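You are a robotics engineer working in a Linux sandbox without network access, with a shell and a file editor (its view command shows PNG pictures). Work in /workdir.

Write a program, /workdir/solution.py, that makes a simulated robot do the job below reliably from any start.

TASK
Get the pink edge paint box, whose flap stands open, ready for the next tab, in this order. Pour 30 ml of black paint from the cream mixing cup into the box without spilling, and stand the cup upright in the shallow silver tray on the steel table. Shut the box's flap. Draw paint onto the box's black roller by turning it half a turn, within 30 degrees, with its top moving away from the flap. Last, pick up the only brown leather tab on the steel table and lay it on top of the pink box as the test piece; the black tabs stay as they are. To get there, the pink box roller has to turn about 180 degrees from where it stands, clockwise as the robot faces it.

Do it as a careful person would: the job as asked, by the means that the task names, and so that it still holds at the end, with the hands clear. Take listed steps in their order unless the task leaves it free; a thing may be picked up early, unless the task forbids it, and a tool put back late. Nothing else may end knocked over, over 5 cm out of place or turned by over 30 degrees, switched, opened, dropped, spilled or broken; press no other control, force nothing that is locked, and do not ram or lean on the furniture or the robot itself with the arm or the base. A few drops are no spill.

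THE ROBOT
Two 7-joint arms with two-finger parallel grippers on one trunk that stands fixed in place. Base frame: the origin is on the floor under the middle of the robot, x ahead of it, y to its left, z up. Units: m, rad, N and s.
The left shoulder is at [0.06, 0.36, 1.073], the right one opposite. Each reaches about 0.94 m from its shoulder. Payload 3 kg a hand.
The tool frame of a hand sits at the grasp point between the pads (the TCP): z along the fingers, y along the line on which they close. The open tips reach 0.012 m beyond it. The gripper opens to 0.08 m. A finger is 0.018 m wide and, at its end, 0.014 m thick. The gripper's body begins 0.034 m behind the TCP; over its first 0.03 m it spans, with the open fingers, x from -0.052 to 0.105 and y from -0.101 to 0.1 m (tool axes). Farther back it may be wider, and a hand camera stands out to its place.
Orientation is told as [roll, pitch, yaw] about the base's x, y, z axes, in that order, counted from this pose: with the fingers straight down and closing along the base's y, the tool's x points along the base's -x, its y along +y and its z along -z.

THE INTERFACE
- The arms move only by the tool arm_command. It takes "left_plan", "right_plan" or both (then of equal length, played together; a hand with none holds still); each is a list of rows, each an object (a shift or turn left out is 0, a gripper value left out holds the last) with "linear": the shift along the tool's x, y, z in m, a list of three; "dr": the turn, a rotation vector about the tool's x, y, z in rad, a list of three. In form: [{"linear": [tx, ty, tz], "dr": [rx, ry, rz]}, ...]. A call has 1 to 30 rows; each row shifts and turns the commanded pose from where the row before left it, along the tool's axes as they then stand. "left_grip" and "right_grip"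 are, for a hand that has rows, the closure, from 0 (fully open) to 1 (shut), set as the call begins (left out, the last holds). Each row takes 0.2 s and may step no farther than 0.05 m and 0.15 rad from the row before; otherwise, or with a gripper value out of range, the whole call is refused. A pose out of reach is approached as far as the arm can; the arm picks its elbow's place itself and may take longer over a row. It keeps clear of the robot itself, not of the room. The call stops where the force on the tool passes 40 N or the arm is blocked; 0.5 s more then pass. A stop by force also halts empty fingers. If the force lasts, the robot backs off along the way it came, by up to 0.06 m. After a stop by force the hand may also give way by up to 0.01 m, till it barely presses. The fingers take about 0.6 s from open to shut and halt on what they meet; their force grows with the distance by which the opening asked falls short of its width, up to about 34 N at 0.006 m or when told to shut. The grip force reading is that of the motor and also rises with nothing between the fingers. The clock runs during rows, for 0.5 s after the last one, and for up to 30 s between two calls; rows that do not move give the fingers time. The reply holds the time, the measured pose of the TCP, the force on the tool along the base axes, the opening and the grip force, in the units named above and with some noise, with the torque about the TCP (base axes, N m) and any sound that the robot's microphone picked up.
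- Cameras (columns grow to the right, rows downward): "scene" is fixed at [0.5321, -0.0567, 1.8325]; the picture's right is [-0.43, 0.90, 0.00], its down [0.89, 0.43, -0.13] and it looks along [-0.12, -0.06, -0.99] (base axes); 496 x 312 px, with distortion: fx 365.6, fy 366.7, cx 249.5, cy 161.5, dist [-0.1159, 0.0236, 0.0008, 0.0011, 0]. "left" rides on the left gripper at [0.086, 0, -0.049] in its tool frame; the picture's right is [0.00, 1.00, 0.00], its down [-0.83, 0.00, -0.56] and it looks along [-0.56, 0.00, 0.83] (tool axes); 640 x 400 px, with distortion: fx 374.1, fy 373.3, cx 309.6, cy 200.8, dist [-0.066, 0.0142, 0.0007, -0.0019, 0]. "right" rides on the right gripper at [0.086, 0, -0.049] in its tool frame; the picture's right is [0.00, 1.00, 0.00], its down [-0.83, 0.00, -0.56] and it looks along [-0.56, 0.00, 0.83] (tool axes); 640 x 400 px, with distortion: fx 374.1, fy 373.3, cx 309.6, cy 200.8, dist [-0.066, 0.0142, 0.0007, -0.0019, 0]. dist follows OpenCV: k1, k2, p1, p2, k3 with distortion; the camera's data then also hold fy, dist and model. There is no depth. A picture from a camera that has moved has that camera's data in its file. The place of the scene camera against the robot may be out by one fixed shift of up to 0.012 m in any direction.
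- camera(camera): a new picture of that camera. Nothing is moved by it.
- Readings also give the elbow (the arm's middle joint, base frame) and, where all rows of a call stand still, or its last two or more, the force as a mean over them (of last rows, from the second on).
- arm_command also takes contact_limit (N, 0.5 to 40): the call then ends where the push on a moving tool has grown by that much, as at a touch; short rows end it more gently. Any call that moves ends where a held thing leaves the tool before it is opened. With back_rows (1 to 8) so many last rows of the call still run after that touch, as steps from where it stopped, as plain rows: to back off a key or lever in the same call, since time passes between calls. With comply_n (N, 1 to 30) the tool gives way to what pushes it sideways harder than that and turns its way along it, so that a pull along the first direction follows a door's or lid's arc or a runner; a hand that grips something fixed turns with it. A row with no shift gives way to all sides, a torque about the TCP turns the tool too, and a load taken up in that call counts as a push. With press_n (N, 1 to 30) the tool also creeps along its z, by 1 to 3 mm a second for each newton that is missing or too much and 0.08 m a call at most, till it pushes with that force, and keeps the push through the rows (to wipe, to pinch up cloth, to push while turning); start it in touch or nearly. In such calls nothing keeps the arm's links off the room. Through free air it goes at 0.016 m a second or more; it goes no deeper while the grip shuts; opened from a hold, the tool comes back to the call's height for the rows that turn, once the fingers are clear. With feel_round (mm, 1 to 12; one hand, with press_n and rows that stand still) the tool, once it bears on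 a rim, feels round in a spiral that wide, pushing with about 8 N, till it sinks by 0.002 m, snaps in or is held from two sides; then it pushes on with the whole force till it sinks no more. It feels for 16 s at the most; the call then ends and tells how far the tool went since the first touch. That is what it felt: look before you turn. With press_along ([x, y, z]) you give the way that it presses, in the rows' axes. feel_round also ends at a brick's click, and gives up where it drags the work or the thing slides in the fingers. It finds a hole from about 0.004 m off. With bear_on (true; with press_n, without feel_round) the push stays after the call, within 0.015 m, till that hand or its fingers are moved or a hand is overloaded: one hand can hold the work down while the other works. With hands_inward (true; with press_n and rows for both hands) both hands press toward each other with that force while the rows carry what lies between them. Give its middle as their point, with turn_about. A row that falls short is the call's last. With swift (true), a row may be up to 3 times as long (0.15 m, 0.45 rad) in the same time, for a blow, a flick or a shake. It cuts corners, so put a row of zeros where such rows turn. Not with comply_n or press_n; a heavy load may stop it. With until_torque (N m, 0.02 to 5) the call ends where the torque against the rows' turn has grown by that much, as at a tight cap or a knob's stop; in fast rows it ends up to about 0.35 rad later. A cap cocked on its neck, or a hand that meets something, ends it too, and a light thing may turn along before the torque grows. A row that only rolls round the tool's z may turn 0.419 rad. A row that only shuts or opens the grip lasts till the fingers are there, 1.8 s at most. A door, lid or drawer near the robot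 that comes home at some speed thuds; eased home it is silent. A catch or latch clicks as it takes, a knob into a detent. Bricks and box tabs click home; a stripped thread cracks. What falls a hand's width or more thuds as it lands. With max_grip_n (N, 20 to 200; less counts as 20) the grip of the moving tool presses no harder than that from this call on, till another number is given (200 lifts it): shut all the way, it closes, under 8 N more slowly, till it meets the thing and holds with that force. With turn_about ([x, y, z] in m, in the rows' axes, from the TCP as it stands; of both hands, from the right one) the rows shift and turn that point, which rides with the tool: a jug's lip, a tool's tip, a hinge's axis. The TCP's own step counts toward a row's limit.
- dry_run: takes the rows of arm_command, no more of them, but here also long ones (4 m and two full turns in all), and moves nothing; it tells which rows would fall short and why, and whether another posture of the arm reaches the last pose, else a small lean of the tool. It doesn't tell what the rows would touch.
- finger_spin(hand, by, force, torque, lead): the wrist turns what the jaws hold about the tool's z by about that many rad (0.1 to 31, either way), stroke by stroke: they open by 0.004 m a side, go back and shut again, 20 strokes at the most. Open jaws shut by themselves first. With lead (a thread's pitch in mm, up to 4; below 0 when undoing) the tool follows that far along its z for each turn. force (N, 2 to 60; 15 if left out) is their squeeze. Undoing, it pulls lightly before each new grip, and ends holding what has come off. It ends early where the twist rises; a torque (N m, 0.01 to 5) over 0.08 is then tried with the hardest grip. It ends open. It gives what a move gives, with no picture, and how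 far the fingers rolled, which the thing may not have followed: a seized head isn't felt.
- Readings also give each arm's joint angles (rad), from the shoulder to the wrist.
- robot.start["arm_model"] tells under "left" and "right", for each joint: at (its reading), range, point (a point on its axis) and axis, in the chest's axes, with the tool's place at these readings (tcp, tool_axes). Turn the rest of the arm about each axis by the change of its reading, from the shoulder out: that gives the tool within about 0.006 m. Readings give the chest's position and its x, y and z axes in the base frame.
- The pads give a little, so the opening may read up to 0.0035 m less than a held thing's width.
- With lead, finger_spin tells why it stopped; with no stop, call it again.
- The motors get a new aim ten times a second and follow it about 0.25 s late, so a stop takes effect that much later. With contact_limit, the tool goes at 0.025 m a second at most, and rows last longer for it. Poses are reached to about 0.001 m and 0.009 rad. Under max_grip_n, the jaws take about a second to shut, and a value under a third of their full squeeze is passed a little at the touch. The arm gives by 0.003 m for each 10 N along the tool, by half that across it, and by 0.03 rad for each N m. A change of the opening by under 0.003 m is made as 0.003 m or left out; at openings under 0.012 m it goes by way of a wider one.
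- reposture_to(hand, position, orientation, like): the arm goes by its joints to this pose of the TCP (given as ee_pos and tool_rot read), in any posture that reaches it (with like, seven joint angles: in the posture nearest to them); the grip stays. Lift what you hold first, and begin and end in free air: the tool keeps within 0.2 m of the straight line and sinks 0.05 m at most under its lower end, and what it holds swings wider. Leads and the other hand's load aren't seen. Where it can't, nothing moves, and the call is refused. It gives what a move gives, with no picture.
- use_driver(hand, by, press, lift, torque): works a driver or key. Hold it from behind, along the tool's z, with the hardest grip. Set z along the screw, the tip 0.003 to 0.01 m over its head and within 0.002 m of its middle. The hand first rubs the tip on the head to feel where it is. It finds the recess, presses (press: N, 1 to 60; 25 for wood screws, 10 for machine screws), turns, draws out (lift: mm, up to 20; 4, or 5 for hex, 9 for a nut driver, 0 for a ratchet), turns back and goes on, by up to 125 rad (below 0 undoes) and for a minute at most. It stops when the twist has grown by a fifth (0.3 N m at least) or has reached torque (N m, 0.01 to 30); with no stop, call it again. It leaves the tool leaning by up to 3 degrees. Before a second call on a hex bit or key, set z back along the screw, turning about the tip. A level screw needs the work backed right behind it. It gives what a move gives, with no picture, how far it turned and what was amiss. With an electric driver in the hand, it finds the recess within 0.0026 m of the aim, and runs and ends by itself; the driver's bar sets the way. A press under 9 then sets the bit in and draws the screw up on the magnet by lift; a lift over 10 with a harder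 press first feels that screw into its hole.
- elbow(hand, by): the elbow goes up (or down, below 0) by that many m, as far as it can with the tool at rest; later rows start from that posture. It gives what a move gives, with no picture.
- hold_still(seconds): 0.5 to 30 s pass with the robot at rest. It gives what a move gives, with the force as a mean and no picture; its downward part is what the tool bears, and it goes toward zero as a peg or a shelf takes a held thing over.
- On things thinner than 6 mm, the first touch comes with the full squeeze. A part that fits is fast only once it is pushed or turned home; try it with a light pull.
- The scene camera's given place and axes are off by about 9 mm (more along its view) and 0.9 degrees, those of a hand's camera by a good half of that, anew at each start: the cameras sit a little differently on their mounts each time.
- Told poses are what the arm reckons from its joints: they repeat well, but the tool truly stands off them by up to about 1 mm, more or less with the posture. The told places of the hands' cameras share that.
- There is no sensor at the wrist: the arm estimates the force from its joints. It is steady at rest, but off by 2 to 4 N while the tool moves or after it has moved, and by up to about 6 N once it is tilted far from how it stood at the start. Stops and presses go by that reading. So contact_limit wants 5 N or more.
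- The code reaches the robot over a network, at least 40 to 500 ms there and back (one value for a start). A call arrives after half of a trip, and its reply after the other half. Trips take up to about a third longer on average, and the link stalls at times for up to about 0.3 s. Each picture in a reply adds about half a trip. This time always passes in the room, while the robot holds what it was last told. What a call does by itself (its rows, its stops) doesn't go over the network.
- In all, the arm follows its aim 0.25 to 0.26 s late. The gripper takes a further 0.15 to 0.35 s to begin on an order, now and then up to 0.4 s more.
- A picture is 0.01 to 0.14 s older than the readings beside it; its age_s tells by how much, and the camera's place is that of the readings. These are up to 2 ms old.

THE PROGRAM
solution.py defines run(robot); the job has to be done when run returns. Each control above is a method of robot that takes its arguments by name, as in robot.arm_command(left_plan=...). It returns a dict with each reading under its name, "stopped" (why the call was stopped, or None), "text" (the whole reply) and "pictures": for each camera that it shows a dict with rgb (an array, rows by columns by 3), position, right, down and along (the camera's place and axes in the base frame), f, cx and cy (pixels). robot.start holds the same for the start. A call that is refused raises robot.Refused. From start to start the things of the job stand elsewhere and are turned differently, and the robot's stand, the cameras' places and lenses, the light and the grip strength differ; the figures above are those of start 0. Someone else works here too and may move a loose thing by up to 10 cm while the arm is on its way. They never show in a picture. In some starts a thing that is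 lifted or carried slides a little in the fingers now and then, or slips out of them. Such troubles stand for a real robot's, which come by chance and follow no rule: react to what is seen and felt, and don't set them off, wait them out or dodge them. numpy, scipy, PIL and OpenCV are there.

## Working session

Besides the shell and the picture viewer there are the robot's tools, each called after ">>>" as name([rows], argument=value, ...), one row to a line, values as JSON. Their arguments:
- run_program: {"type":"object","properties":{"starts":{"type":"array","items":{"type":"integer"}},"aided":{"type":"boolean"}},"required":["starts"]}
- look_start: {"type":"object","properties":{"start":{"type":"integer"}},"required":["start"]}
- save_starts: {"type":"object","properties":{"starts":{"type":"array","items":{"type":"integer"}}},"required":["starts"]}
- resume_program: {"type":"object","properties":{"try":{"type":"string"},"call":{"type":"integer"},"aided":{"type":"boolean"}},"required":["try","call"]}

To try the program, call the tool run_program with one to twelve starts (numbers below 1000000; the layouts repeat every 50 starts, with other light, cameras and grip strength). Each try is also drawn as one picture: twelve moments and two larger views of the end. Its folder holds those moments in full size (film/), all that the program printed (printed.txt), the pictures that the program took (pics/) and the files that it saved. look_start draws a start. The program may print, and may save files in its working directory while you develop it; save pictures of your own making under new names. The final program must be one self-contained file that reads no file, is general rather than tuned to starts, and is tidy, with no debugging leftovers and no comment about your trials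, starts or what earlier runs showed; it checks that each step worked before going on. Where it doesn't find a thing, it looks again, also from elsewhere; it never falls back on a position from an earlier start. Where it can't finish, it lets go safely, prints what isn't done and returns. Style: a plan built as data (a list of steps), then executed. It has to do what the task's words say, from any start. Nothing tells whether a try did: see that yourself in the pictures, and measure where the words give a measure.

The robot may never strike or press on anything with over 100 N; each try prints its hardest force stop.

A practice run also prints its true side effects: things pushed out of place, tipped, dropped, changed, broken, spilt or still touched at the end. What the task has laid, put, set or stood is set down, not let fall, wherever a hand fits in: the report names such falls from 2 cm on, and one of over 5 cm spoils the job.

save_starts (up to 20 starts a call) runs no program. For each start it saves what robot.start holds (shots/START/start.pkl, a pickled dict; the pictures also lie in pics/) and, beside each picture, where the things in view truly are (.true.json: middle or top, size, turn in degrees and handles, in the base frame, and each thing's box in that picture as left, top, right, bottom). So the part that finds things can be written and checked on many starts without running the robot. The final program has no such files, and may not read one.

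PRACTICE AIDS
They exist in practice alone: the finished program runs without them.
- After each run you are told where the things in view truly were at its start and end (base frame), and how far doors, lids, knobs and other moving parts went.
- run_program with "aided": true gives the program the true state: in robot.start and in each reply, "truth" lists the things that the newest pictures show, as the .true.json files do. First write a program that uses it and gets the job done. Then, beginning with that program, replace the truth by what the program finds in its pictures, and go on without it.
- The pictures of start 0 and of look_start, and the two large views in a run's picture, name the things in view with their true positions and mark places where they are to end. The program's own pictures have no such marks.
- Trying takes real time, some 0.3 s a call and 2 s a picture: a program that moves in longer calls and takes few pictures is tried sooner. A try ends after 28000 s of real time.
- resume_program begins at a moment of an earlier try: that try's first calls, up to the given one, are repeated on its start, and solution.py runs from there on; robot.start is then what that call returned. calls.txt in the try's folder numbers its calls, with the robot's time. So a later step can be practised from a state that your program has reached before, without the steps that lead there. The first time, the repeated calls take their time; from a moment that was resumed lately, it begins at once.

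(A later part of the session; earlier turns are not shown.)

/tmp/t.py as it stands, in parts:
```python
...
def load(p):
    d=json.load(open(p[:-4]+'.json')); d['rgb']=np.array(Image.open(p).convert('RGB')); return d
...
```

```bash
cd /workdir; cat src/60_job.py; cat src/90_run.py
```

```text
# ---------------------------------------------------------------- finding things

PARK = {"left": np.array([0.45, 0.33, 1.12]), "right": np.array([0.45, -0.45, 1.12])}
WORKPLACE = np.array([0.62, 0.0, TABLE])
SWEEP = [np.array([x, y, TABLE]) for x, y in ((0.45, -0.18), (0.65, -0.18), (0.85, -0.18), (0.65, 0.1), (0.45, 0.1))]
# Views of the box, as (distance, azimuth, lean, aside), that together also tell how the camera sits on the hand.
BOX_VIEWS = {"left": [(0.30, 180, 20, 0.08), (0.20, 165, 10, 0.0), (0.25, 90, 10, 0.06), (0.24, 15, 15, -0.04)],
             "right": [(0.30, 180, 30, 0.08), (0.20, 200, 20, 0.0), (0.25, 270, 15, 0.06), (0.26, 350, -10, 0.04)]}
CUP_AZIMUTH, CUP_LEAN = 350.0, 35.0


class Job:
    """The arms, and what is known so far."""

    def __init__(self, robot):
        self.robot = robot
        self.left, self.right = Arm(robot, "left"), Arm(robot, "right")
        self.box = self.tray = self.tab = self.cup_in_hand = self.cup_stood = self.full = None
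        self.rolled = self.tab_ahead = 0.0
        self.extra_tilt = EXTRA_TILT
        self.overview = View(robot.start["pictures"]["scene"])

    def scene(self):
        return View(self.robot.camera(camera="scene")["pictures"]["scene"])


def park(arm):
    arm.rise_to(0.95)
    arm.roam((PARK[arm.side], arm.azimuth, 0.0))


def watch_box(job, arm):
    """Put a hand where it sees the box and is out of the other arm's way."""
    arm.rise_to(0.95)
    arm.roam(arm.viewpoint(job.box.top, 0.55, 75 if arm.side == "left" else 285, -15))


def survey_box(job, arm):
    """Find the box and measure it from several sides, together with the mount of this arm's camera."""
    first, *others = BOX_VIEWS[arm.side]
    rough = job.box.top if job.box else pink_place(job.scene())
    flap = job.box.flap if job.box else FLAP_OPEN
    for place in ([] if rough is None else [rough]) + [p + (BOX_TOP - TABLE) * UP for p in SWEEP]:
        arm.roam(arm.viewpoint(place, *first))
        views = [arm.look()]
        seen = pink_place(views[0])
        if seen is not None and np.linalg.norm(seen - place) > 0.04:
            arm.roam(arm.viewpoint(seen, *first))
            views = [arm.look()]
        box = spot_box(views[0], flap)
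        if box:
            break
    else:
        raise Trouble("the pink box is not to be seen")
    for other in others:
        arm.roam(arm.viewpoint(box.top, *other))
        views.append(arm.look())
    job.box, mount, fitting = fit_box(views, box, arm.mount, calibrate=True)
    #DBG
    LOG(f"  box {job.box.top.round(4)} {job.box.yaw:.1f} mount {(1000 * mount).round(1)} fit {fitting:.2f} {TRUE(job, 'edge paint box', job.box.top)}")
    #END
    if fitting < 0.7:
        raise Trouble("the views of the box do not agree")
    arm.mount = mount


def box_shift(job, arm, least=0.0):
    """Look at the box again. Returns how far it has shifted, without end if unseen; less than `least` is not noted."""
    view = arm.look()
    box, _, fitting = fit_box([view], job.box, arm.mount)
    if fitting < 0.6:
        spotted = spot_box(view, job.box.flap)
        if spotted:
            box, _, fitting = fit_box([view], spotted, arm.mount)
    #DBG
    LOG(f"  box again {box.top.round(4)} {box.yaw:.1f} fit {fitting:.2f} {TRUE(job, 'edge paint box', box.top)}")
    #END
    if fitting < 0.6:
        return math.inf
    shift = max(np.linalg.norm(box.at(0, v) - job.box.at(0, v)) for v in (-0.04, 0.04))
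    if shift >= least:
        job.box = box
    return shift


def fingertips(job, arm, v, z, twist=0.0):
    """The pose with the fingertips at that spot of the box, closing across its hinge or twisted from there."""
    easy = 130.0 if arm.side == "left" else 290.0
    return job.box.at(0, v, z + TIP), easy + wrap(job.box.yaw + twist - easy, 180), 0.0


def hover_over_box(job, arm, v, twist=0.0, **options):
    """Bring the fingers over that spot of the box, following the box if it has been moved."""
    arm.rise_to(BOX_TOP + 0.08)
    for height in (0.07, 0.2, 0.07, 0.2, 0.07):
        arm.reach(fingertips(job, arm, v, height, twist), **options)
        if box_shift(job, arm) < 0.01 and height < 0.1:
            return
    raise Trouble("the box is not to be found again")


def survey_left(job):
    park(job.right)
    survey_box(job, job.left)
    park(job.left)


def survey_right(job):
    survey_box(job, job.right)


# ---------------------------------------------------------------- the cup and the paint

POUR_SECONDS = 5.0
# The paint clings to the lip, so the cup has to tilt this much farther than its shape alone would ask.
EXTRA_TILT = 1.9


def look_for_cup(job, arm, first):
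    def places():
        yield from first
        park(arm)
        yield from rough_cups(job.scene(), WORKPLACE, 0.45, 0.003)
        yield from SWEEP

    for place in places():
        rim = np.array([place[0], place[1], TABLE + CUP_HEIGHT])
        if not 0.3 < np.linalg.norm(rim[:2] - SHOULDER["right"][:2]) < 0.95 or rim[1] > 0.1:
            continue
        arm.rise_to(0.95)
        arm.roam(arm.viewpoint(rim, 0.28, CUP_AZIMUTH, 15))
        cup = standing_cup(arm.look(), rim, 0.15)
        if cup:
            return cup
    raise Trouble("the cup is not to be seen")


def cup_grasp(cup, above=0.0):
    """The pose with the pads on both sides of the cup, just under its rim."""
    return cup.rim + (above - 0.013) * UP - 0.002 * hand_axes(CUP_AZIMUTH, CUP_LEAN)[:, 2], CUP_AZIMUTH, CUP_LEAN


def held_cup(job, pose=None):
    """The cup in the right hand, with that hand as it stands or at this pose."""
    place, axes = job.right.measured() if pose is None else (pose[0], hand_axes(*pose[1:]))
    return replace(job.cup_in_hand, rim=place + axes @ job.cup_in_hand.rim, axis=axes @ job.cup_in_hand.axis)


def note_held(job, cup):
    place, axes = job.right.measured()
    job.cup_in_hand = replace(cup, rim=axes.T @ (cup.rim - place), axis=axes.T @ cup.axis)


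def holds_cup(job):
    return job.cup_in_hand is not None and job.right.read("opening") > 0.05


def measure_paint(job):
    """Look into the held cup, which is upright: note how it sits in the hand, and return the ml in it."""
    if not holds_cup(job):
        raise Trouble("the cup has slipped out of the hand")
    for reaches in ((14, 9, 6, 4, 4), (30, 20, 12, 7, 4, 4), (45, 30, 18, 10, 6, 4, 4)):
        cup = fit_cup(job.right.look(), held_cup(job), (0.005, 0.003, 0.05, 0.02), reaches)
        if cup:
            note_held(job, cup)
            #DBG
            LOG(f"  held {(1000 * job.cup_in_hand.rim).round(1)} lean {upright_lean(job):.2f} side {np.degrees(job.cup_in_hand.axis[1]):.2f} depth {1000 * cup.depth:.2f} ml {millilitres(cup.depth):.2f} {TRUE(job, 'mixing cup', cup.rim - cup.axis * .045)}")
            #END
            return millilitres(cup.depth)
        job.right.wait(1.0)
    raise Trouble("the paint in the cup cannot be measured")


def upright_lean(job):
    return math.degrees(math.atan2(job.cup_in_hand.axis[0], -job.cup_in_hand.axis[2]))


def carrying(job, rim, azimuth, tilt=0.0):
    """The pose that has the middle of the held cup's rim there, with the cup tilted forward by `tilt`."""
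    lean = upright_lean(job) - tilt
    return rim - hand_axes(azimuth, lean) @ job.cup_in_hand.rim, azimuth, lean


def pouring(job, lip, tilt):
    """The pose that has the held cup's lip there, tilted along the box's hinge."""
    azimuth = 360 + wrap(job.box.yaw, 180)
    forward = heading(azimuth) * math.cos(math.radians(tilt)) - UP * math.sin(math.radians(tilt))
    return carrying(job, lip - CUP_RADIUS * forward, azimuth, tilt)


def pick_up_cup(job):
    arm = job.right
    if holds_cup(job):
        return
    job.cup_in_hand = None
    places = [job.cup_stood.rim] if job.cup_stood else rough_cups(job.overview, WORKPLACE, 0.45, 0.003)
    cup = look_for_cup(job, arm, places)
    for _ in range(5):
        job.cup_stood = cup
        arm.reach(cup_grasp(cup, 0.06), opening=FULL_OPENING, max_grip_n=200)
        seen = standing_cup(arm.look(), cup.rim, 0.04)
        #DBG
        LOG(f"  cup {cup.rim.round(4)} {TRUE(job, 'mixing cup', cup.rim)} hover {seen and TRUE(job, 'mixing cup', seen.rim)}")
        #END
        if seen and np.linalg.norm(seen.rim - cup.rim) < 0.01:
            break
        cup = seen or look_for_cup(job, arm, [cup.rim])
    else:
        raise Trouble("the cup does not stay in its place")
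    job.cup_stood = cup = seen
    arm.reach(cup_grasp(cup, 0.035))
    blocked = arm.go(cup_grasp(cup), contact_limit=TOUCH + 2)
    between = not blocked and fit_cup(arm.look(), cup, (0.005, 0.003, 0.01, 0.001), (14, 9, 6, 4))
    if between and np.linalg.norm((between.rim - cup.rim)[:2]) < 0.004:
        arm.wait(1.6, opening=0.0)
    if not 0.055 < arm.read("opening") < 0.075:
        arm.wait(1.0, opening=FULL_OPENING)
        arm.go(cup_grasp(cup, 0.08), speed=0.1)
        raise Trouble("the cup was not between the fingers")
    note_held(job, replace(between, squash=0.05))
    arm.reach(arm.raised(0.02), arm.raised(0.11), speed=0.08)
    measure_paint(job)


def tip_cup(job, tilt, onset):
    """Tilt the cup that far over the fill opening until it stops running, and bring it back upright."""
    def lip(ahead=0.0, above=0.0):
        return job.box.at(-0.012, 0.037, 0.047) + ahead * heading(wrap(job.box.yaw, 180)) + above * UP

    arm, start = job.right, job.right.pose
    dry = min(onset - 12, 50.0)
    for _ in range(4):
        arm.reach(pouring(job, lip(0.12, 0.11), min(dry, 35.0)), pouring(job, lip(0.05, 0.08), dry), speed=0.1, spin=18)
        if box_shift(job, job.left, 0.006) < 0.006:
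            break
    else:
        raise Trouble("the box does not stay in its place")
    arm.reach(pouring(job, lip(0.0, 0.03), dry), pouring(job, lip(0.0, 0.008), dry + 3), speed=0.06, spin=10)
    down = [pouring(job, lip(), t) for t in np.linspace(onset - 4, tilt, 6)]
    try:
        arm.reach(down[0], speed=0.03, spin=8)
        arm.reach(*down[1:], spin=3)
        arm.wait(POUR_SECONDS)
        #DBG
        LOG(f"  tilt {tilt:.2f} measured {math.degrees(math.acos(held_cup(job).axis[2])) - tilt:.2f} onset {onset:.2f} {TRUE(job, 'mixing cup', held_cup(job).rim - held_cup(job).axis * .045)}")
        #END
    finally:
        arm.go(*down[::-1], *[pouring(job, lip(0.0, 0.008), dry + 3)] * 6, spin=12)
    arm.reach(pouring(job, lip(0.0, 0.03), dry), pouring(job, lip(0.05, 0.08), dry),
              pouring(job, lip(0.12, 0.11), min(dry, 35.0)), start, speed=0.1, spin=18)


def pour(job):
    pick_up_cup(job)
    watch_box(job, job.left)
    arm = job.right
    arm.rise_to(BOX_TOP + 0.12, speed=0.08)
    rim = job.box.top + [0.0, 0.0, 0.14] + max(0.16, 0.52 - job.box.top[0]) * heading(0)
    arm.reach(carrying(job, rim, CUP_AZIMUTH), speed=0.1, spin=10)
    arm.wait(1.0)
    left = measure_paint(job)
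    if job.full is None:
        job.full = left
    for _ in range(7):
        missing = DOSE - (job.full - left)
        if missing < 1.7:
            break
        wanted = left - missing + (6.0 if missing > 15 else 1.6)
        tilt = tilt_to_keep(wanted) + job.extra_tilt
        tip_cup(job, tilt, tilt_to_keep(left))
        arm.wait(3.0)
        before, left = left, measure_paint(job)
        fell_short = np.clip(tilt_to_keep(wanted) - tilt_to_keep(left), -4, 4)
        job.extra_tilt += fell_short - 0.6 * np.clip(fell_short, -0.8, 0.8) + (0.3 if before - left < 1 else 0.0)
        #DBG
        LOG(f"  poured {job.full - left:.2f} of {job.full:.1f}, wanted {job.full - wanted:.2f}, lag {tilt - tilt_to_keep(left):.2f} next {job.extra_tilt:.2f}")
        #END
    print(f"Poured {job.full - left:.1f} ml.")
    if abs(job.full - left - DOSE) > 4:
        raise Trouble(f"{job.full - left:.0f} ml went into the box")


def hidden_by_cup(job, view):
    """Mask of what the held cup and the fingers cover in the right hand's picture."""
    mask = np.zeros(view.rgb.shape[:2], np.uint8)
    rim = held_cup(job).outlines(view)[0]
    cv2.fillConvexPoly(mask, cv2.convexHull((rim + 12 * outward(rim)).astype(np.int32)), 1)
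    return mask


def look_for_tray(job, first):
    def places():
        yield from (tray.middle for tray in first)
        yield from (tray.middle for tray in rough_trays(job.scene(), WORKPLACE, 0.45, 0.003))
        yield from SWEEP[1:3]

    arm = job.right
    for place in places():
        if not 0.55 < np.linalg.norm(place[:2] - SHOULDER["right"][:2]) < 1.0:
            continue
        arm.go(carrying(job, np.array([place[0], place[1], TABLE + 0.3]) - 0.14 * heading(CUP_AZIMUTH), CUP_AZIMUTH),
               speed=0.12, spin=10)
        view = arm.look()
        trays = rough_trays(view, place, 0.12, 0.002, hidden=hidden_by_cup(job, view))
        if trays:
            return trays[0]
    raise Trouble("the tray is not to be seen")


def in_tray(tray, place):
    """A place in the tray's own axes."""
    return (turn(UP * math.radians(tray.yaw)).T @ (place - tray.middle))[:2]


def set_cup_down(job, foot, azimuth):
    """Lower the held cup until it stands at `foot`, and let go of it."""
    arm = job.right
    arm.reach(carrying(job, foot + (CUP_HEIGHT + 0.022) * UP, azimuth), speed=0.08, spin=10)
    for _ in range(2):
        met = arm.lower_to_touch(arm.aim[2] - (held_cup(job).foot[2] - foot[2]) - 0.008, speed=0.01)
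        #DBG
        LOG(f"  foot {held_cup(job).foot.round(4)} met {met} {TRUE(job, 'mixing cup', held_cup(job).rim - held_cup(job).axis * .045)}")
        #END
        if met and held_cup(job).foot[2] < foot[2] + 0.006:
            break
    else:
        arm.go(arm.raised(0.05), speed=0.08)
        raise Trouble("the cup did not come to stand at the right height")
    job.cup_stood, job.cup_in_hand = held_cup(job), None
    arm.wait(1.2, opening=FULL_OPENING)
    arm.go(arm.raised(0.035), speed=0.05)
    arm.go(arm.raised(0.04), speed=0.1)


def stand_cup_in_tray(job):
    pick_up_cup(job)
    arm = job.right
    for _ in range(4):
        job.tray = look_for_tray(job, [job.tray] if job.tray else rough_trays(job.overview, WORKPLACE, 0.45, 0.003))
        #DBG
        LOG(f"  tray {TRUE(job, 'drying tray', job.tray.middle)}")
        #END
        nearer = np.clip(0.1 * in_tray(job.tray, SHOULDER["right"]), [-0.025, -0.012], [0.025, 0.012])
        foot = job.tray.middle + turn(UP * math.radians(job.tray.yaw)) @ [*nearer, TABLE + 0.001 - TRAY_RIM]
        arm.reach(carrying(job, foot + (CUP_HEIGHT + 0.06) * UP, 360.0), speed=0.12, spin=10)
        measure_paint(job)
        view = arm.look()
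        shape = outline(np.array(TRAY_SIZE) - 0.003, 0.012, job.tray.yaw)
        score = match_outlines(view, job.tray.middle, 0.006, 0.001, [shape], hidden_by_cup(job, view))[0][0]
        #DBG
        LOG(f"  tray still {score:.2f}")
        #END
        if score > 0.2:
            break
    else:
        raise Trouble("the tray does not stay in its place")
    set_cup_down(job, foot, 360.0)
    arm.roam(arm.viewpoint(job.tray.middle, 0.3, CUP_AZIMUTH, 25))
    view = arm.look()
    cup, trays = standing_cup(view, job.cup_stood.rim, 0.03), rough_trays(view, job.tray.middle, 0.05, 0.002, 0.5)
    if not cup or not trays or (np.abs(in_tray(trays[0], cup.foot)) > np.array(TRAY_SIZE) / 2 - 0.03).any():
        raise Trouble("the cup is not seen standing in the tray")
    watch_box(job, arm)


# ---------------------------------------------------------------- the flap and the roller

# The closed fingers' way, as (v, z) of their tips, from behind the open flap to just over the shut one.
FLAP_WAY = [(-0.04, 0.035), (0.015, 0.035), (0.025, 0.03), (0.035, 0.02), (0.043, 0.01)]
ROLLER_STROKES = 4
ROLLER_PRESS = 0.0015


def flap_covers_opening(job, view):
    spots = job.box.place([(u, v, 0.0) for u in np.linspace(-0.03, 0.03, 9) for v in np.linspace(0.02, 0.052, 7)])
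    columns, rows = np.clip(view.project(spots).round().astype(int), 0, np.array(view.rgb.shape[1::-1]) - 1).T
    rgb = view.rgb[rows, columns]
    return (pinkness(rgb) > 0.12 * rgb[:, 0] + 6).mean() > 0.7


def shut_flap(job):
    arm = job.left
    hover_over_box(job, arm, FLAP_WAY[0][0], opening=0.0, max_grip_n=20)
    arm.reach(*[fingertips(job, arm, v, z) for v, z in FLAP_WAY], speed=0.04)
    for _ in range(2):
        met = arm.lower_to_touch(BOX_TOP + TIP - 0.005, speed=0.01)
        shut = met and met < BOX_TOP + TIP + 0.003
        if shut:
            break
    arm.go(arm.raised(0.03), fingertips(job, arm, 0.02, 0.1), speed=0.1)
    #DBG
    LOG(f"  flap met {met} {TRUE(job, 'pink paint box flap')}")
    #END
    if not shut or not flap_covers_opening(job, arm.look()):
        raise Trouble("the flap is not shut")
    job.box = replace(job.box, flap=0.0)


def turn_roller(job):
    """Stroke the roller's top away from the flap with the closed fingers."""
    arm, top = job.left, 0.005
    hover_over_box(job, arm, ROLLER_V, opening=0.0)
    stroke = math.radians(ROLLER_TURN) * ROLLER_RADIUS / ROLLER_STROKES
    for _ in range(ROLLER_STROKES + 3):
        length = min(stroke, math.radians(ROLLER_TURN - job.rolled) * ROLLER_RADIUS)
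        if length < 0.003:
            break
        arm.reach(fingertips(job, arm, ROLLER_V + length / 2, top + 0.008), speed=0.08)
        met = arm.lower_to_touch(BOX_TOP + TIP + top - 0.004, speed=0.01)
        if met and met < BOX_TOP + TIP + top + 0.003:
            arm.go(arm.raised(-ROLLER_PRESS), speed=0.005)
            start = arm.measured()[0]
            #DBG
            LOG(f"  pressed {start[2] - met:.4f} {arm.read('contact_force')}")
            #END
            arm.go((arm.aim + job.box.at(0, -length) - job.box.top, arm.azimuth, 0.0), speed=0.015)
            job.rolled += math.degrees((start - arm.measured()[0]) @ heading(job.box.yaw + 90) / ROLLER_RADIUS)
        arm.go(arm.raised(0.009), speed=0.03)
        #DBG
        LOG(f"  roller met {met} rolled {job.rolled:.1f} {TRUE(job, 'pink box roller')}")
        #END
    arm.go(fingertips(job, arm, 0.0, 0.1), speed=0.1)
    if box_shift(job, arm) > 0.02 or abs(job.rolled - ROLLER_TURN) > 15:
        raise Trouble("the roller has not followed the fingers")
    print(f"Turned the roller by {job.rolled:.0f} degrees.")


# ---------------------------------------------------------------- the plan

PLAN = [
    ("find the box with the left hand's camera", survey_left, 3),
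    ("find the box with the right hand's camera", survey_right, 3),
    ("pick up the cup", pick_up_cup, 4),
    ("pour 30 ml into the box", pour, 2),
    ("stand the cup in the tray", stand_cup_in_tray, 3),
    ("shut the flap", shut_flap, 3),
    ("turn the roller half a turn", turn_roller, 2),
    ("lay the brown tab on the box", lay_tab, 5),
]


def run(robot):
    job = Job(robot)
    for number, (title, step, tries) in enumerate(PLAN):
        for _ in range(tries):
            try:
                #DBG
                LOG("STEP", title)
                #END
                step(job)
                break
            except (Trouble, robot.Refused) as trouble:
                print(f"Trying to {title}: {trouble}.")
        else:
            let_go(job)
            print("Not done: " + "; ".join(title for title, _, _ in PLAN[number:]) + ".")
            return
    print("Done.")
#DBG


def TRUE(job, name, place=None):
    readings = sorted([job.left.reading, job.right.reading], key=lambda r: r["time"])
    things = [t for t in readings[-1].get("truth") or [] if t["name"] == name]
    if not things:
        return ""
    if place is None:
        return f"TRUE {things[0].get('now')}"
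    t = min(things, key=lambda t: np.linalg.norm(np.array(t["centre"]) - place))
    return f"TRUE err {(1000 * (place - t['centre'])).round(1)} yaw {t.get('yaw')} tilt {t.get('tilt')}"


def LOG(*words):
    with open("log.txt", "a") as f:
        print(*words, file=f)
#END
```

```bash
cd /workdir; cat src/50_arm.py; cat src/10_head.py; cat dev/x_push.py; cat dev/build.py; cat dev/lg.sh
```

```text
# ---------------------------------------------------------------- arms

class Arm:
    """One arm. A pose is (TCP position, azimuth, lean), as in hand_axes; the azimuth does not wrap."""

    def __init__(self, robot, side):
        self.robot, self.side = robot, side
        self.reading = robot.start
        self.mount = np.zeros(6)
        self.aim, self.aim_axes = self.measured()
        self.azimuth, self.lean = 180.0, 0.0
        self.take_angles()

    def read(self, name):
        return self.reading[f"{self.side}_{name}"]

    def measured(self):
        turned = Rotation.from_euler("xyz", self.read("tool_rot")).as_matrix()
        return np.array(self.read("ee_pos")), turned @ FINGERS_DOWN

    def take_angles(self):
        ahead = np.cross(UP, self.aim_axes[:, 1])
        self.azimuth += wrap(bearing(ahead) - self.azimuth)
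        self.lean = math.degrees(math.atan2(self.aim_axes[:, 2] @ ahead, -self.aim_axes[2, 2]))

    @property
    def pose(self):
        return self.aim.copy(), self.azimuth, self.lean

    def rows(self, poses, speed, spin):
        """Rows from the commanded pose through `poses`, at most `speed` m/s and `spin` degrees/s."""
        rows, place, axes, before = [], self.aim, self.aim_axes, self.pose
        for pose in poses:
            swing = math.hypot(pose[1] - before[1], pose[2] - before[2])
            count = max(1, math.ceil(5 * max(np.linalg.norm(pose[0] - before[0]) / speed, swing / spin)))
            for share in np.arange(1, count + 1) / count:
                to, azimuth, lean = (a + share * (b - a) for a, b in zip(before, pose))
                to_axes = hand_axes(azimuth, lean)
                rows.append({"linear": (axes.T @ (to - place)).tolist(),
                             "dr": Rotation.from_matrix(axes.T @ to_axes).as_rotvec().tolist()})
                place, axes = to, to_axes
            before = pose
        return rows

    def go(self, *poses, speed=0.2, spin=35.0, opening=None, **options):
        """Move through the poses; returns why the move was stopped, or None."""
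        rows = self.rows(poses, speed, spin)
        if opening is not None:
            options[f"{self.side}_grip"] = 1 - opening / FULL_OPENING
        calls = math.ceil(len(rows) / 30)
        for part in np.array_split(np.arange(len(rows)), calls):
            self.reading = self.robot.arm_command(**{f"{self.side}_plan": [rows[i] for i in part]}, **options)
            if self.reading["stopped"]:
                break
        goal, self.azimuth, self.lean = poses[-1]
        goal_axes = hand_axes(self.azimuth, self.lean)
        place, axes = self.measured()
        twist = Rotation.from_matrix(goal_axes.T @ axes).as_rotvec()
        near = np.linalg.norm(place - goal) < 0.006 and np.linalg.norm(twist) < 0.03
        self.arrived = near and not self.reading["stopped"]
        #DBG
        LOG(f"{self.side[0]} t={self.reading['time']} {goal.round(4)} az {self.azimuth:.0f} ln {self.lean:.1f} err {(1000*(place-goal)).round(1)} {np.degrees(np.linalg.norm(twist)):.1f} F {self.read('contact_force')} op {self.read('opening')} q {np.round(self.read('joint angles'),2)} {'' if self.arrived else 'MISS ' + str(self.reading['stopped'])[:90]}")
        #END
        trust = 0.4 if self.arrived else 1.0
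        self.aim, self.aim_axes = goal + trust * (place - goal), goal_axes @ turn(trust * twist)
        if not self.arrived:
            self.take_angles()
        return self.reading["stopped"]

    def reach(self, *poses, **options):
        """Move through the poses, and insist on arriving."""
        stopped = self.go(*poses, **options)
        if not self.arrived and not stopped:
            stopped = self.go(poses[-1], **options)
        if not self.arrived:
            raise Trouble(f"the {self.side} hand did not get there ({stopped or 'out of reach'})")

    def raised(self, by):
        return self.aim + by * UP, self.azimuth, self.lean

    def rise_to(self, z, **options):
        if self.aim[2] < z:
            self.go(self.raised(z - self.aim[2]), **options)

    def wait(self, seconds, **options):
        self.go(*[self.pose] * round(5 * seconds), **options)

    def lower_to_touch(self, z, speed=0.015):
        """Go down, to z at the most. Returns the height at which something was met, or None."""
        met = self.go(self.raised(z - self.aim[2]), speed=speed, contact_limit=TOUCH)
        return self.measured()[0][2] if met else None

    def viewpoint(self, target, distance, azimuth, lean, aside=0.0):
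        """The pose from which the hand's camera looks from that far at `target`, or `aside` of it."""
        return target - hand_axes(azimuth, lean) @ (CAMERA_ALONG * distance + CAMERA_AT - [0, aside, 0]), azimuth, lean

    def stretch(self, pose):
        """The way from the shoulder to the wrist at a pose."""
        along = hand_axes(*pose[1:])[:, 2]
        way = pose[0] - HAND_LENGTH * along - SHOULDER[self.side]
        sideways = way - along * (way @ along)
        return way - WRIST_OFFSET * sideways / np.linalg.norm(sideways)

    def roam(self, pose):
        """Take the empty hand through free air to a pose, or as near as the arm gets with ease."""
        way = self.stretch(pose)
        length = np.linalg.norm(way)
        outwards = (np.clip(length, *EASY_STRETCH) - length) * length / (way[:2] @ way[:2])
        pose = (pose[0] + outwards * way * [1, 1, 0], *pose[1:])
        if not self.go(pose) and not self.arrived:
            self.unwind(pose)

    def unwind(self, pose):
        """Go by the joints, in an easy posture, to over a pose, and down to it."""
        place, azimuth, lean = np.array([*pose[0][:2], max(pose[0][2], 1.05)]), *pose[1:]
        turned = Rotation.from_matrix(hand_axes(azimuth, lean) @ FINGERS_DOWN).as_euler("xyz")
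        swing = bearing(place - SHOULDER[self.side])
        like = [math.radians(abs(swing)), 0.0, 0.0, 2.0, 0.0, 1.2, 0.0]
        #DBG
        LOG("  UNWIND")
        #END
        self.reading = self.robot.reposture_to(hand=self.side, position=place.tolist(), orientation=turned.tolist(),
                                               like=like)
        self.aim, self.aim_axes = self.measured()
        self.azimuth = azimuth
        self.take_angles()
        self.go(pose)

    def look(self):
        return View(self.robot.camera(camera=self.side)["pictures"][self.side], self.mount)


"""Ready the edge paint box: pour, stand the cup in the tray, shut the flap, turn the roller, lay the tab."""
import itertools
import math
from dataclasses import dataclass, replace

import cv2
import numpy as np
from scipy.ndimage import gaussian_filter, gaussian_filter1d, map_coordinates
from scipy.optimize import brentq, least_squares
from scipy.spatial.transform import Rotation

UP = np.array([0.0, 0.0, 1.0])

# The robot. Lengths are in m and named angles in degrees.
FINGERS_DOWN = np.diag([-1.0, 1.0, -1.0])
SHOULDER = {"left": np.array([0.06, 0.36, 1.073]), "right": np.array([0.06, -0.36, 1.073])}
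CAMERA_AT = np.array([0.086, 0.0, -0.049])
CAMERA_ALONG = np.array([-0.5623, 0.0, 0.827])
HAND_LENGTH, WRIST_OFFSET = 0.21, 0.088
EASY_STRETCH = (0.24, 0.68)
TIP = 0.012
HALF_FINGER = 0.009
FULL_OPENING = 0.08
TOUCH = 5.0
MOUNT_DOUBT = np.array([0.004, 0.004, 0.008, 0.01, 0.01, 0.01])

# The sizes of the things. On the box, u runs along the hinge and v from the roller to the fill opening.
TABLE = 0.75
BOX_TOP = 0.808
HINGE = np.array([0.0, 0.011, 0.001])
FLAP_OPEN = 115.0
ROLLER_V = -0.030
ROLLER_RADIUS = 0.0187
CUP_HEIGHT = 0.09
CUP_RADIUS = 0.036
CUP_WALL = 0.0015
CUP_FLOOR = 0.002
CUP_TAPER = 0.008 / CUP_HEIGHT
TRAY_SIZE = (0.18, 0.13)
TRAY_RIM = TABLE + 0.016
TAB_SIZE = (0.031, 0.016)
TAB_THICKNESS = 0.002

# The job.
DOSE = 30.0
ROLLER_TURN = 180.0


class Trouble(Exception):
    """A step did not work."""


def turn(vector):
    return Rotation.from_rotvec(vector).as_matrix()


def heading(degrees):
    return np.array([math.cos(math.radians(degrees)), math.sin(math.radians(degrees)), 0.0])


def bearing(vector):
    return math.degrees(math.atan2(vector[1], vector[0]))


def wrap(degrees, period=360.0):
    return (degrees + period / 2) % period - period / 2


def hand_axes(azimuth, lean):
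    """Tool axes with the hand's camera toward `azimuth` and the fingers leaning that way by `lean`."""
    return turn(UP * math.radians(azimuth - 180)) @ FINGERS_DOWN @ turn([0, math.radians(lean), 0])

def pushes(job):
    for _ in range(3):
        sight_tab(job)
        if reach_to(job.tab.middle) >= LEAST_REACH:
            break
        push_tab_ahead(job)

PLAN = [PLAN[0], ("push", pushes, 1)]
import sys,re,glob
# usage: build.py [final | extra-run-file]
arg=sys.argv[1] if len(sys.argv)>1 else ''
s=''.join(open(f).read() for f in sorted(glob.glob('/workdir/src/*.py')))
if arg=='final':
    s=re.sub(r'[ ]*#DBG\n.*?#END\n','',s,flags=re.S)
else:
    s=s.replace('UP = np.array([0.0, 0.0, 1.0])','np.set_printoptions(suppress=True, linewidth=200)\nUP = np.array([0.0, 0.0, 1.0])',1)
    if arg and arg!='lib': s+='\n\n'+open(arg).read()
if arg=='lib': s+='\nLOG = print\n'
s=re.sub(r'\n{4,}','\n\n\n',s).rstrip()+'\n'
open('/workdir/dev/lib.py' if arg=='lib' else '/workdir/solution.py','w').write(s)
compile(s,'solution.py','exec')
#!/bin/bash
# lg.sh RUN "starts or *" pattern
for s in $2; do [ "$s" = all ] && s='*'; for d in /workdir/runs/$1_start$s; do echo "== $(basename $d)"; grep -E "$3" $d/log.txt | sed -E 's/ q \[[^]]*\]//; s/ +/ /g' | cut -c1-${W:-170}; done; done
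```

```bash
cd /workdir; ls runs/050_start168; cat runs/050_start168/printed.txt; cat runs/050_start168/log.txt; cat runs/050_start168/calls.txt | cut -c1-220 | tail -60
```

```text
calls.txt
film
film.png
log.txt
pics
printed.txt
solution.py
Done.
STEP find the box with the left hand's camera
r t=1.3 [ 0.45 -0.45  1.12] az 180 ln 0.0 err [0.  0.1 0.1] 0.0 F [-0.8, -0.8, -1.4] op 0.0799 q [-0.22 -0.49 -0.01  2.43 -0.    1.2  -0.22] 
l t=3.9 [ 0.239  -0.1189  1.0234] az 180 ln 20.0 err [-0.8  0.6 -0.5] 0.2 F [-0.2, -1.3, -0.4] op 0.0799 q [0.76 0.03 0.36 2.15 0.33 1.14 0.95] 
l t=5.6 [ 0.2452 -0.1937  0.9272] az 165 ln 10.0 err [-0.3 -0.2  0.5] 0.3 F [-0.5, -0.4, -0.6] op 0.0799 q [0.86 0.36 0.37 1.99 0.02 0.92 0.94] 
l t=8.6 [ 0.3109 -0.1688  0.9728] az 90 ln 10.0 err [0.1 0.6 0.5] 0.1 F [-0.6, -0.4, -0.2] op 0.0799 q [ 0.7   0.33  0.48  1.9  -0.24  1.12 -0.27] 
l t=11.7 [ 0.2488 -0.1543  0.9651] az 15 ln 15.0 err [-0.  -0.1 -0.4] 0.0 F [1.4, -0.6, 0.7] op 0.0799 q [ 0.65  0.17  0.64  2.18 -0.48  0.87 -1.27] 
  box [ 0.2601 -0.1941  0.808 ] -4.5 mount [  1.4   2.5  -2.7 -15.8   4.6  -0.7] fit 0.91 TRUE err [ 0.1 -0.1 20. ] yaw -95.0 tilt 0
l t=15.8 [0.45 0.33 1.12] az 15 ln 0.0 err [-0.5  0.4 -0.4] 0.2 F [-0.6, -0.4, -0.1] op 0.0799 q [ 0.35 -0.54 -0.24  2.46 -0.13  1.21 -2.69] 
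STEP push
l t=21.0 [0.3803 0.1624 1.0655] az 170 ln 30.0 err [-0.5  0.3 -0.7] 0.3 F [-1.7, 0.3, 1.1] op 0.0799 q [-0.03 -0.22  0.48  2.26  0.22  1.59  0.19] 
  tabs [(0.4, [0.2791, 0.3314], 96), (0.39, [0.2791, 0.3312], 96), (0.34, [0.2791, 0.3312], 96), (0.29, [0.279, 0.3312], 96)]
l t=23.4 [0.3082 0.3301 0.8704] az 180 ln 20.0 err [ 0.3 -0.5 -0.2] 0.3 F [-0.3, -1.7, 0.5] op 0.0799 q [-0.22 -0.3   0.36  2.95  0.2   0.83 -0.05] 
  tabs [(0.36, [0.2781, 0.332], 95), (0.34, [0.2781, 0.332], 96), (0.3, [0.2781, 0.3321], 95), (0.29, [0.2781, 0.332], 95)]
  tab [0.2781 0.332  0.752 ] 95 TRUE err [-0.9  0.   1. ] yaw 95.0 tilt 0
l t=25.2 [0.254  0.332  0.8367] az 180 ln 25.0 err [ 0.5  0.2 -0.9] 0.2 F [-0.2, -1.3, 0.5] op 0.0038 q [-0.8  -0.44  1.14  3.03  0.64  0.88 -0.34] 
l t=28.6 [0.254  0.332  0.7687] az 180 ln 25.0 err [-0.4  0.5 -0.4] 0.1 F [-0.3, -0.7, 1.5] op 0.0038 q [-1.91 -0.24  2.24  2.99  0.65  0.53 -0.34] 
l t=30.6 [0.2539 0.3322 0.7595] az 180 ln 25.0 err [ 0.2 -0.   5.5] 0.2 F [-0.9, -1.2, -0.4] op 0.0038 q [-1.94 -0.26  2.28  2.98  0.69  0.53 -0.37] MISS stopped in row 8 (left hand): the force on the tool passed its limit at 40 N (the readings
l t=32.8 [0.3322 0.3322 0.7645] az 180 ln 25.0 err [-47.4   0.4   0.5] 0.1 F [-0.9, -1.1, -0.5] op 0.0038 q [-1.96 -0.32  2.27  2.89  0.68  0.59 -0.39] MISS stopped in row 1 (left hand): the force on the tool passed its limit at 40 N (the readings
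l t=34.2 [0.2848 0.3326 0.785 ] az 180 ln 24.9 err [ 0.1 -0.2 -0.3] 0.1 F [-1.8, -1.6, -2.3] op 0.0038 q [-1.82 -0.21  2.07  2.92  0.49  0.61 -0.26] 
  free pushed TRUE err [45.2  0.   1. ] yaw 87.0 tilt 0
l t=36.2 [0.2848 0.3325 0.95  ] az 180 ln 24.9 err [ 0.4  0.7 -0.7] 0.4 F [-1.8, -2.4, 0.4] op 0.0038 q [-2.28  0.79  2.3   2.89 -0.45  1.33  0.52] 
l t=38.1 [0.45 0.33 1.12] az 180 ln 0.0 err [ 0.8 -0.7 -0.4] 0.3 F [-0.1, -0.9, -0.9] op 0.0038 q [-2.17  0.72  2.4   2.43 -0.48  1.33  0.5 ] 
  UNWIND
l t=44.0 [0.4503 0.3297 1.1198] az 180 ln 0.0 err [ 0.3 -0.4 -0.1] 0.2 F [0.0, 0.2, -0.4] op 0.0038 q [ 0.07 -0.52  0.01  2.45  0.    1.2   0.08] 
l t=46.0 [0.3581 0.3335 0.8704] az 185 ln 20.0 err [ 0.1  0.2 -0.2] 0.3 F [-0.9, -0.6, 0.2] op 0.0038 q [ 0.07 -0.14 -0.    2.81  0.08  0.82  0.1 ] 
  tabs [(0.36, [0.2976, 0.3322], 88), (0.33, [0.2976, 0.3323], 87), (0.32, [0.2976, 0.3323], 87), (0.27, [0.2976, 0.3323], 88)]
l t=47.3 [0.3126 0.3322 0.8704] az 180 ln 20.0 err [-0.1  0.3 -0.6] 0.2 F [-0.6, -1.4, -0.8] op 0.0038 q [ 0.08 -0.27  0.01  2.95  0.05  0.82  0.05] 
  tabs [(0.35, [0.2969, 0.3326], 87), (0.35, [0.2969, 0.3326], 87), (0.3, [0.2969, 0.3326], 87), (0.28, [0.2969, 0.3326], 87)]
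  tab [0.2969 0.3326 0.752 ] 87 TRUE err [-1.1  0.6  1. ] yaw 87.0 tilt 0
l t=48.5 [0.2728 0.3326 0.8367] az 180 ln 25.0 err [ 0.1  0.3 -0.4] 0.2 F [-1.0, -1.4, 0.6] op 0.0038 q [ 0.09 -0.19  0.01  3.    0.06  0.76  0.05] 
l t=51.9 [0.2728 0.3326 0.7687] az 180 ln 25.0 err [0.1 0.1 0.5] 0.2 F [-1.8, -1.2, 0.6] op 0.0038 q [0.1  0.14 0.02 2.96 0.1  0.48 0.02] 
l t=54.3 [0.2728 0.3327 0.7599] az 180 ln 25.0 err [0.3 0.1 5.1] 0.2 F [-1.5, -1.5, 0.0] op 0.0038 q [0.1  0.16 0.02 2.96 0.1  0.46 0.02] MISS stopped in row 9 (left hand): the force on the tool changed by as much as was asked; the c
l t=57.4 [0.3327 0.3328 0.7645] az 180 ln 25.0 err [-5.3 -0.1  1. ] 0.3 F [-2.6, -1.9, -0.5] op 0.0038 q [0.09 0.23 0.   2.8  0.08 0.55 0.02] MISS stopped in row 2 (left hand): the force on the tool passed its limit at 40 N (the readings
l t=58.8 [0.3274 0.3327 0.7855] az 180 ln 25.0 err [ 0.2 -0.2 -0.5] 0.2 F [-0.7, -0.8, -1.3] op 0.0038 q [0.09 0.15 0.   2.82 0.07 0.61 0.02] 
  free pushed TRUE err [ 2.4 -1.4  1. ] yaw 100.0 tilt 0
l t=60.4 [0.3275 0.3326 0.95  ] az 180 ln 25.0 err [ 0.4 -0.3 -0.4] 0.3 F [-0.9, -1.3, -1.4] op 0.0038 q [ 0.08 -0.4   0.    2.79  0.04  1.19  0.07] 
l t=62.3 [0.45 0.33 1.12] az 180 ln 0.0 err [ 0.9  0.5 -0.2] 0.4 F [-0.6, -0.8, -0.7] op 0.0038 q [ 0.07 -0.51  0.01  2.45  0.    1.21  0.08] 
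  UNWIND
l t=64.0 [0.4504 0.3302 1.1199] az 180 ln 0.0 err [-0.7  0.3 -0.3] 0.3 F [0.0, 0.0, 0.0] op 0.0038 q [ 0.07 -0.52  0.01  2.45  0.    1.21  0.08] 
l t=66.0 [0.3584 0.3319 0.8704] az 177 ln 20.0 err [-0.8 -0.5 -0.1] 0.3 F [-0.9, -0.9, 1.1] op 0.0038 q [ 0.09 -0.14  0.    2.8   0.02  0.83  0.03] 
  tabs [(0.36, [0.3405, 0.3345], 100), (0.35, [0.3406, 0.3345], 100), (0.3, [0.3405, 0.3346], 100), (0.3, [0.3406, 0.3344], 101)]
  tab [0.3405 0.3345 0.752 ] 100 TRUE err [-0.5  0.5  1. ] yaw 100.0 tilt 0
1 1.3 s arm_command
2 1.4 s camera
3 3.9 s arm_command
4 4.0 s camera
5 5.6 s arm_command
6 5.7 s camera
7 8.6 s arm_command
8 8.8 s camera
9 11.7 s arm_command
10 11.8 s camera
11 15.8 s arm_command
12 21.0 s arm_command
13 21.1 s camera
14 23.4 s arm_command
15 23.6 s camera
16 25.2 s arm_command
17 28.6 s arm_command
18 30.6 s arm_command
19 32.8 s arm_command
20 34.2 s arm_command
21 36.2 s arm_command
22 38.1 s arm_command
23 43.2 s reposture_to
24 44.0 s arm_command
25 46.0 s arm_command
26 46.2 s camera
27 47.3 s arm_command
28 47.4 s camera
29 48.5 s arm_command
30 51.9 s arm_command
31 54.3 s arm_command
32 57.4 s arm_command
33 58.8 s arm_command
34 60.4 s arm_command
35 62.3 s arm_command
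36 63.1 s reposture_to
37 64.0 s arm_command
38 66.0 s arm_command
39 66.2 s camera
```

```bash
cd /workdir; ls shots | wc -l; ls shots/18 shots/18/pics 2>/dev/null; python - <<'E'
import json,glob,numpy as np
rows=[]
for s in range(50):
    fs=glob.glob(f'shots/{s}/pics/*scene*.true.json')
    if not fs: continue
    d=json.load(open(fs[0]))
    th=d if isinstance(d,list) else d.get('things')
    tabs=[t for t in th if 'leather tab' in t['name']]
    box=[t for t in th if t['name']=='edge paint box']
    for t in tabs:
        if 'brown' in json.dumps(t):
            c=np.array(t['centre']); rows.append((s,c[0],c[1],np.hypot(c[0]-.06,c[1]-.36),np.hypot(c[0]-.06,c[1]+.36)))
    if s==18: print([(t['name'],t['centre'],t.get('size')) for t in th])
rows.sort(key=lambda r:r[3])
for r in rows[:14]: print(np.round(r,3))
print(len(rows))
E
```

```text
50
shots/18:
pics
start.pkl

shots/18/pics:
000_left.json
000_left.png
000_left.true.json
000_right.json
000_right.png
000_right.true.json
000_scene.json
000_scene.png
000_scene.true.json
[('mixing cup', [0.552, -0.252, 0.795], [0.072, 0.07, 0.09]), ('edge paint box', [0.26, -0.194, 0.788], [0.13, 0.11, 0.04]), ('drying tray', [0.835, -0.236, 0.758], [0.18, 0.13, 0.016]), ('pink paint box flap', [0.26, -0.195, 0.838], None), ('pink box roller', [0.258, -0.224, 0.794], None), ('leather tab', [0.279, 0.332, 0.751], [0.031, 0.016, 0.002]), ('leather tab', [0.527, -0.015, 0.762], [0.031, 0.016, 0.002]), ('leather tab', [0.539, -0.011, 0.761], [0.031, 0.016, 0.002]), ('leather tab', [0.541, -0.027, 0.759], [0.031, 0.016, 0.002]), ('leather tab', [0.561, -0.031, 0.762], [0.031, 0.016, 0.002]), ('leather tab', [0.552, -0.004, 0.76], [0.031, 0.016, 0.002]), ('leather tab', [0.539, 0.019, 0.759], [0.031, 0.016, 0.002]), ('leather tab', [0.511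, 0.001, 0.757], [0.031, 0.016, 0.002]), ('leather tab', [0.547, -0.015, 0.757], [0.031, 0.016, 0.002]), ('leather tab', [0.518, -0.039, 0.757], [0.031, 0.016, 0.002]), ('leather tab', [0.514, -0.033, 0.755], [0.031, 0.016, 0.002])]
0
```

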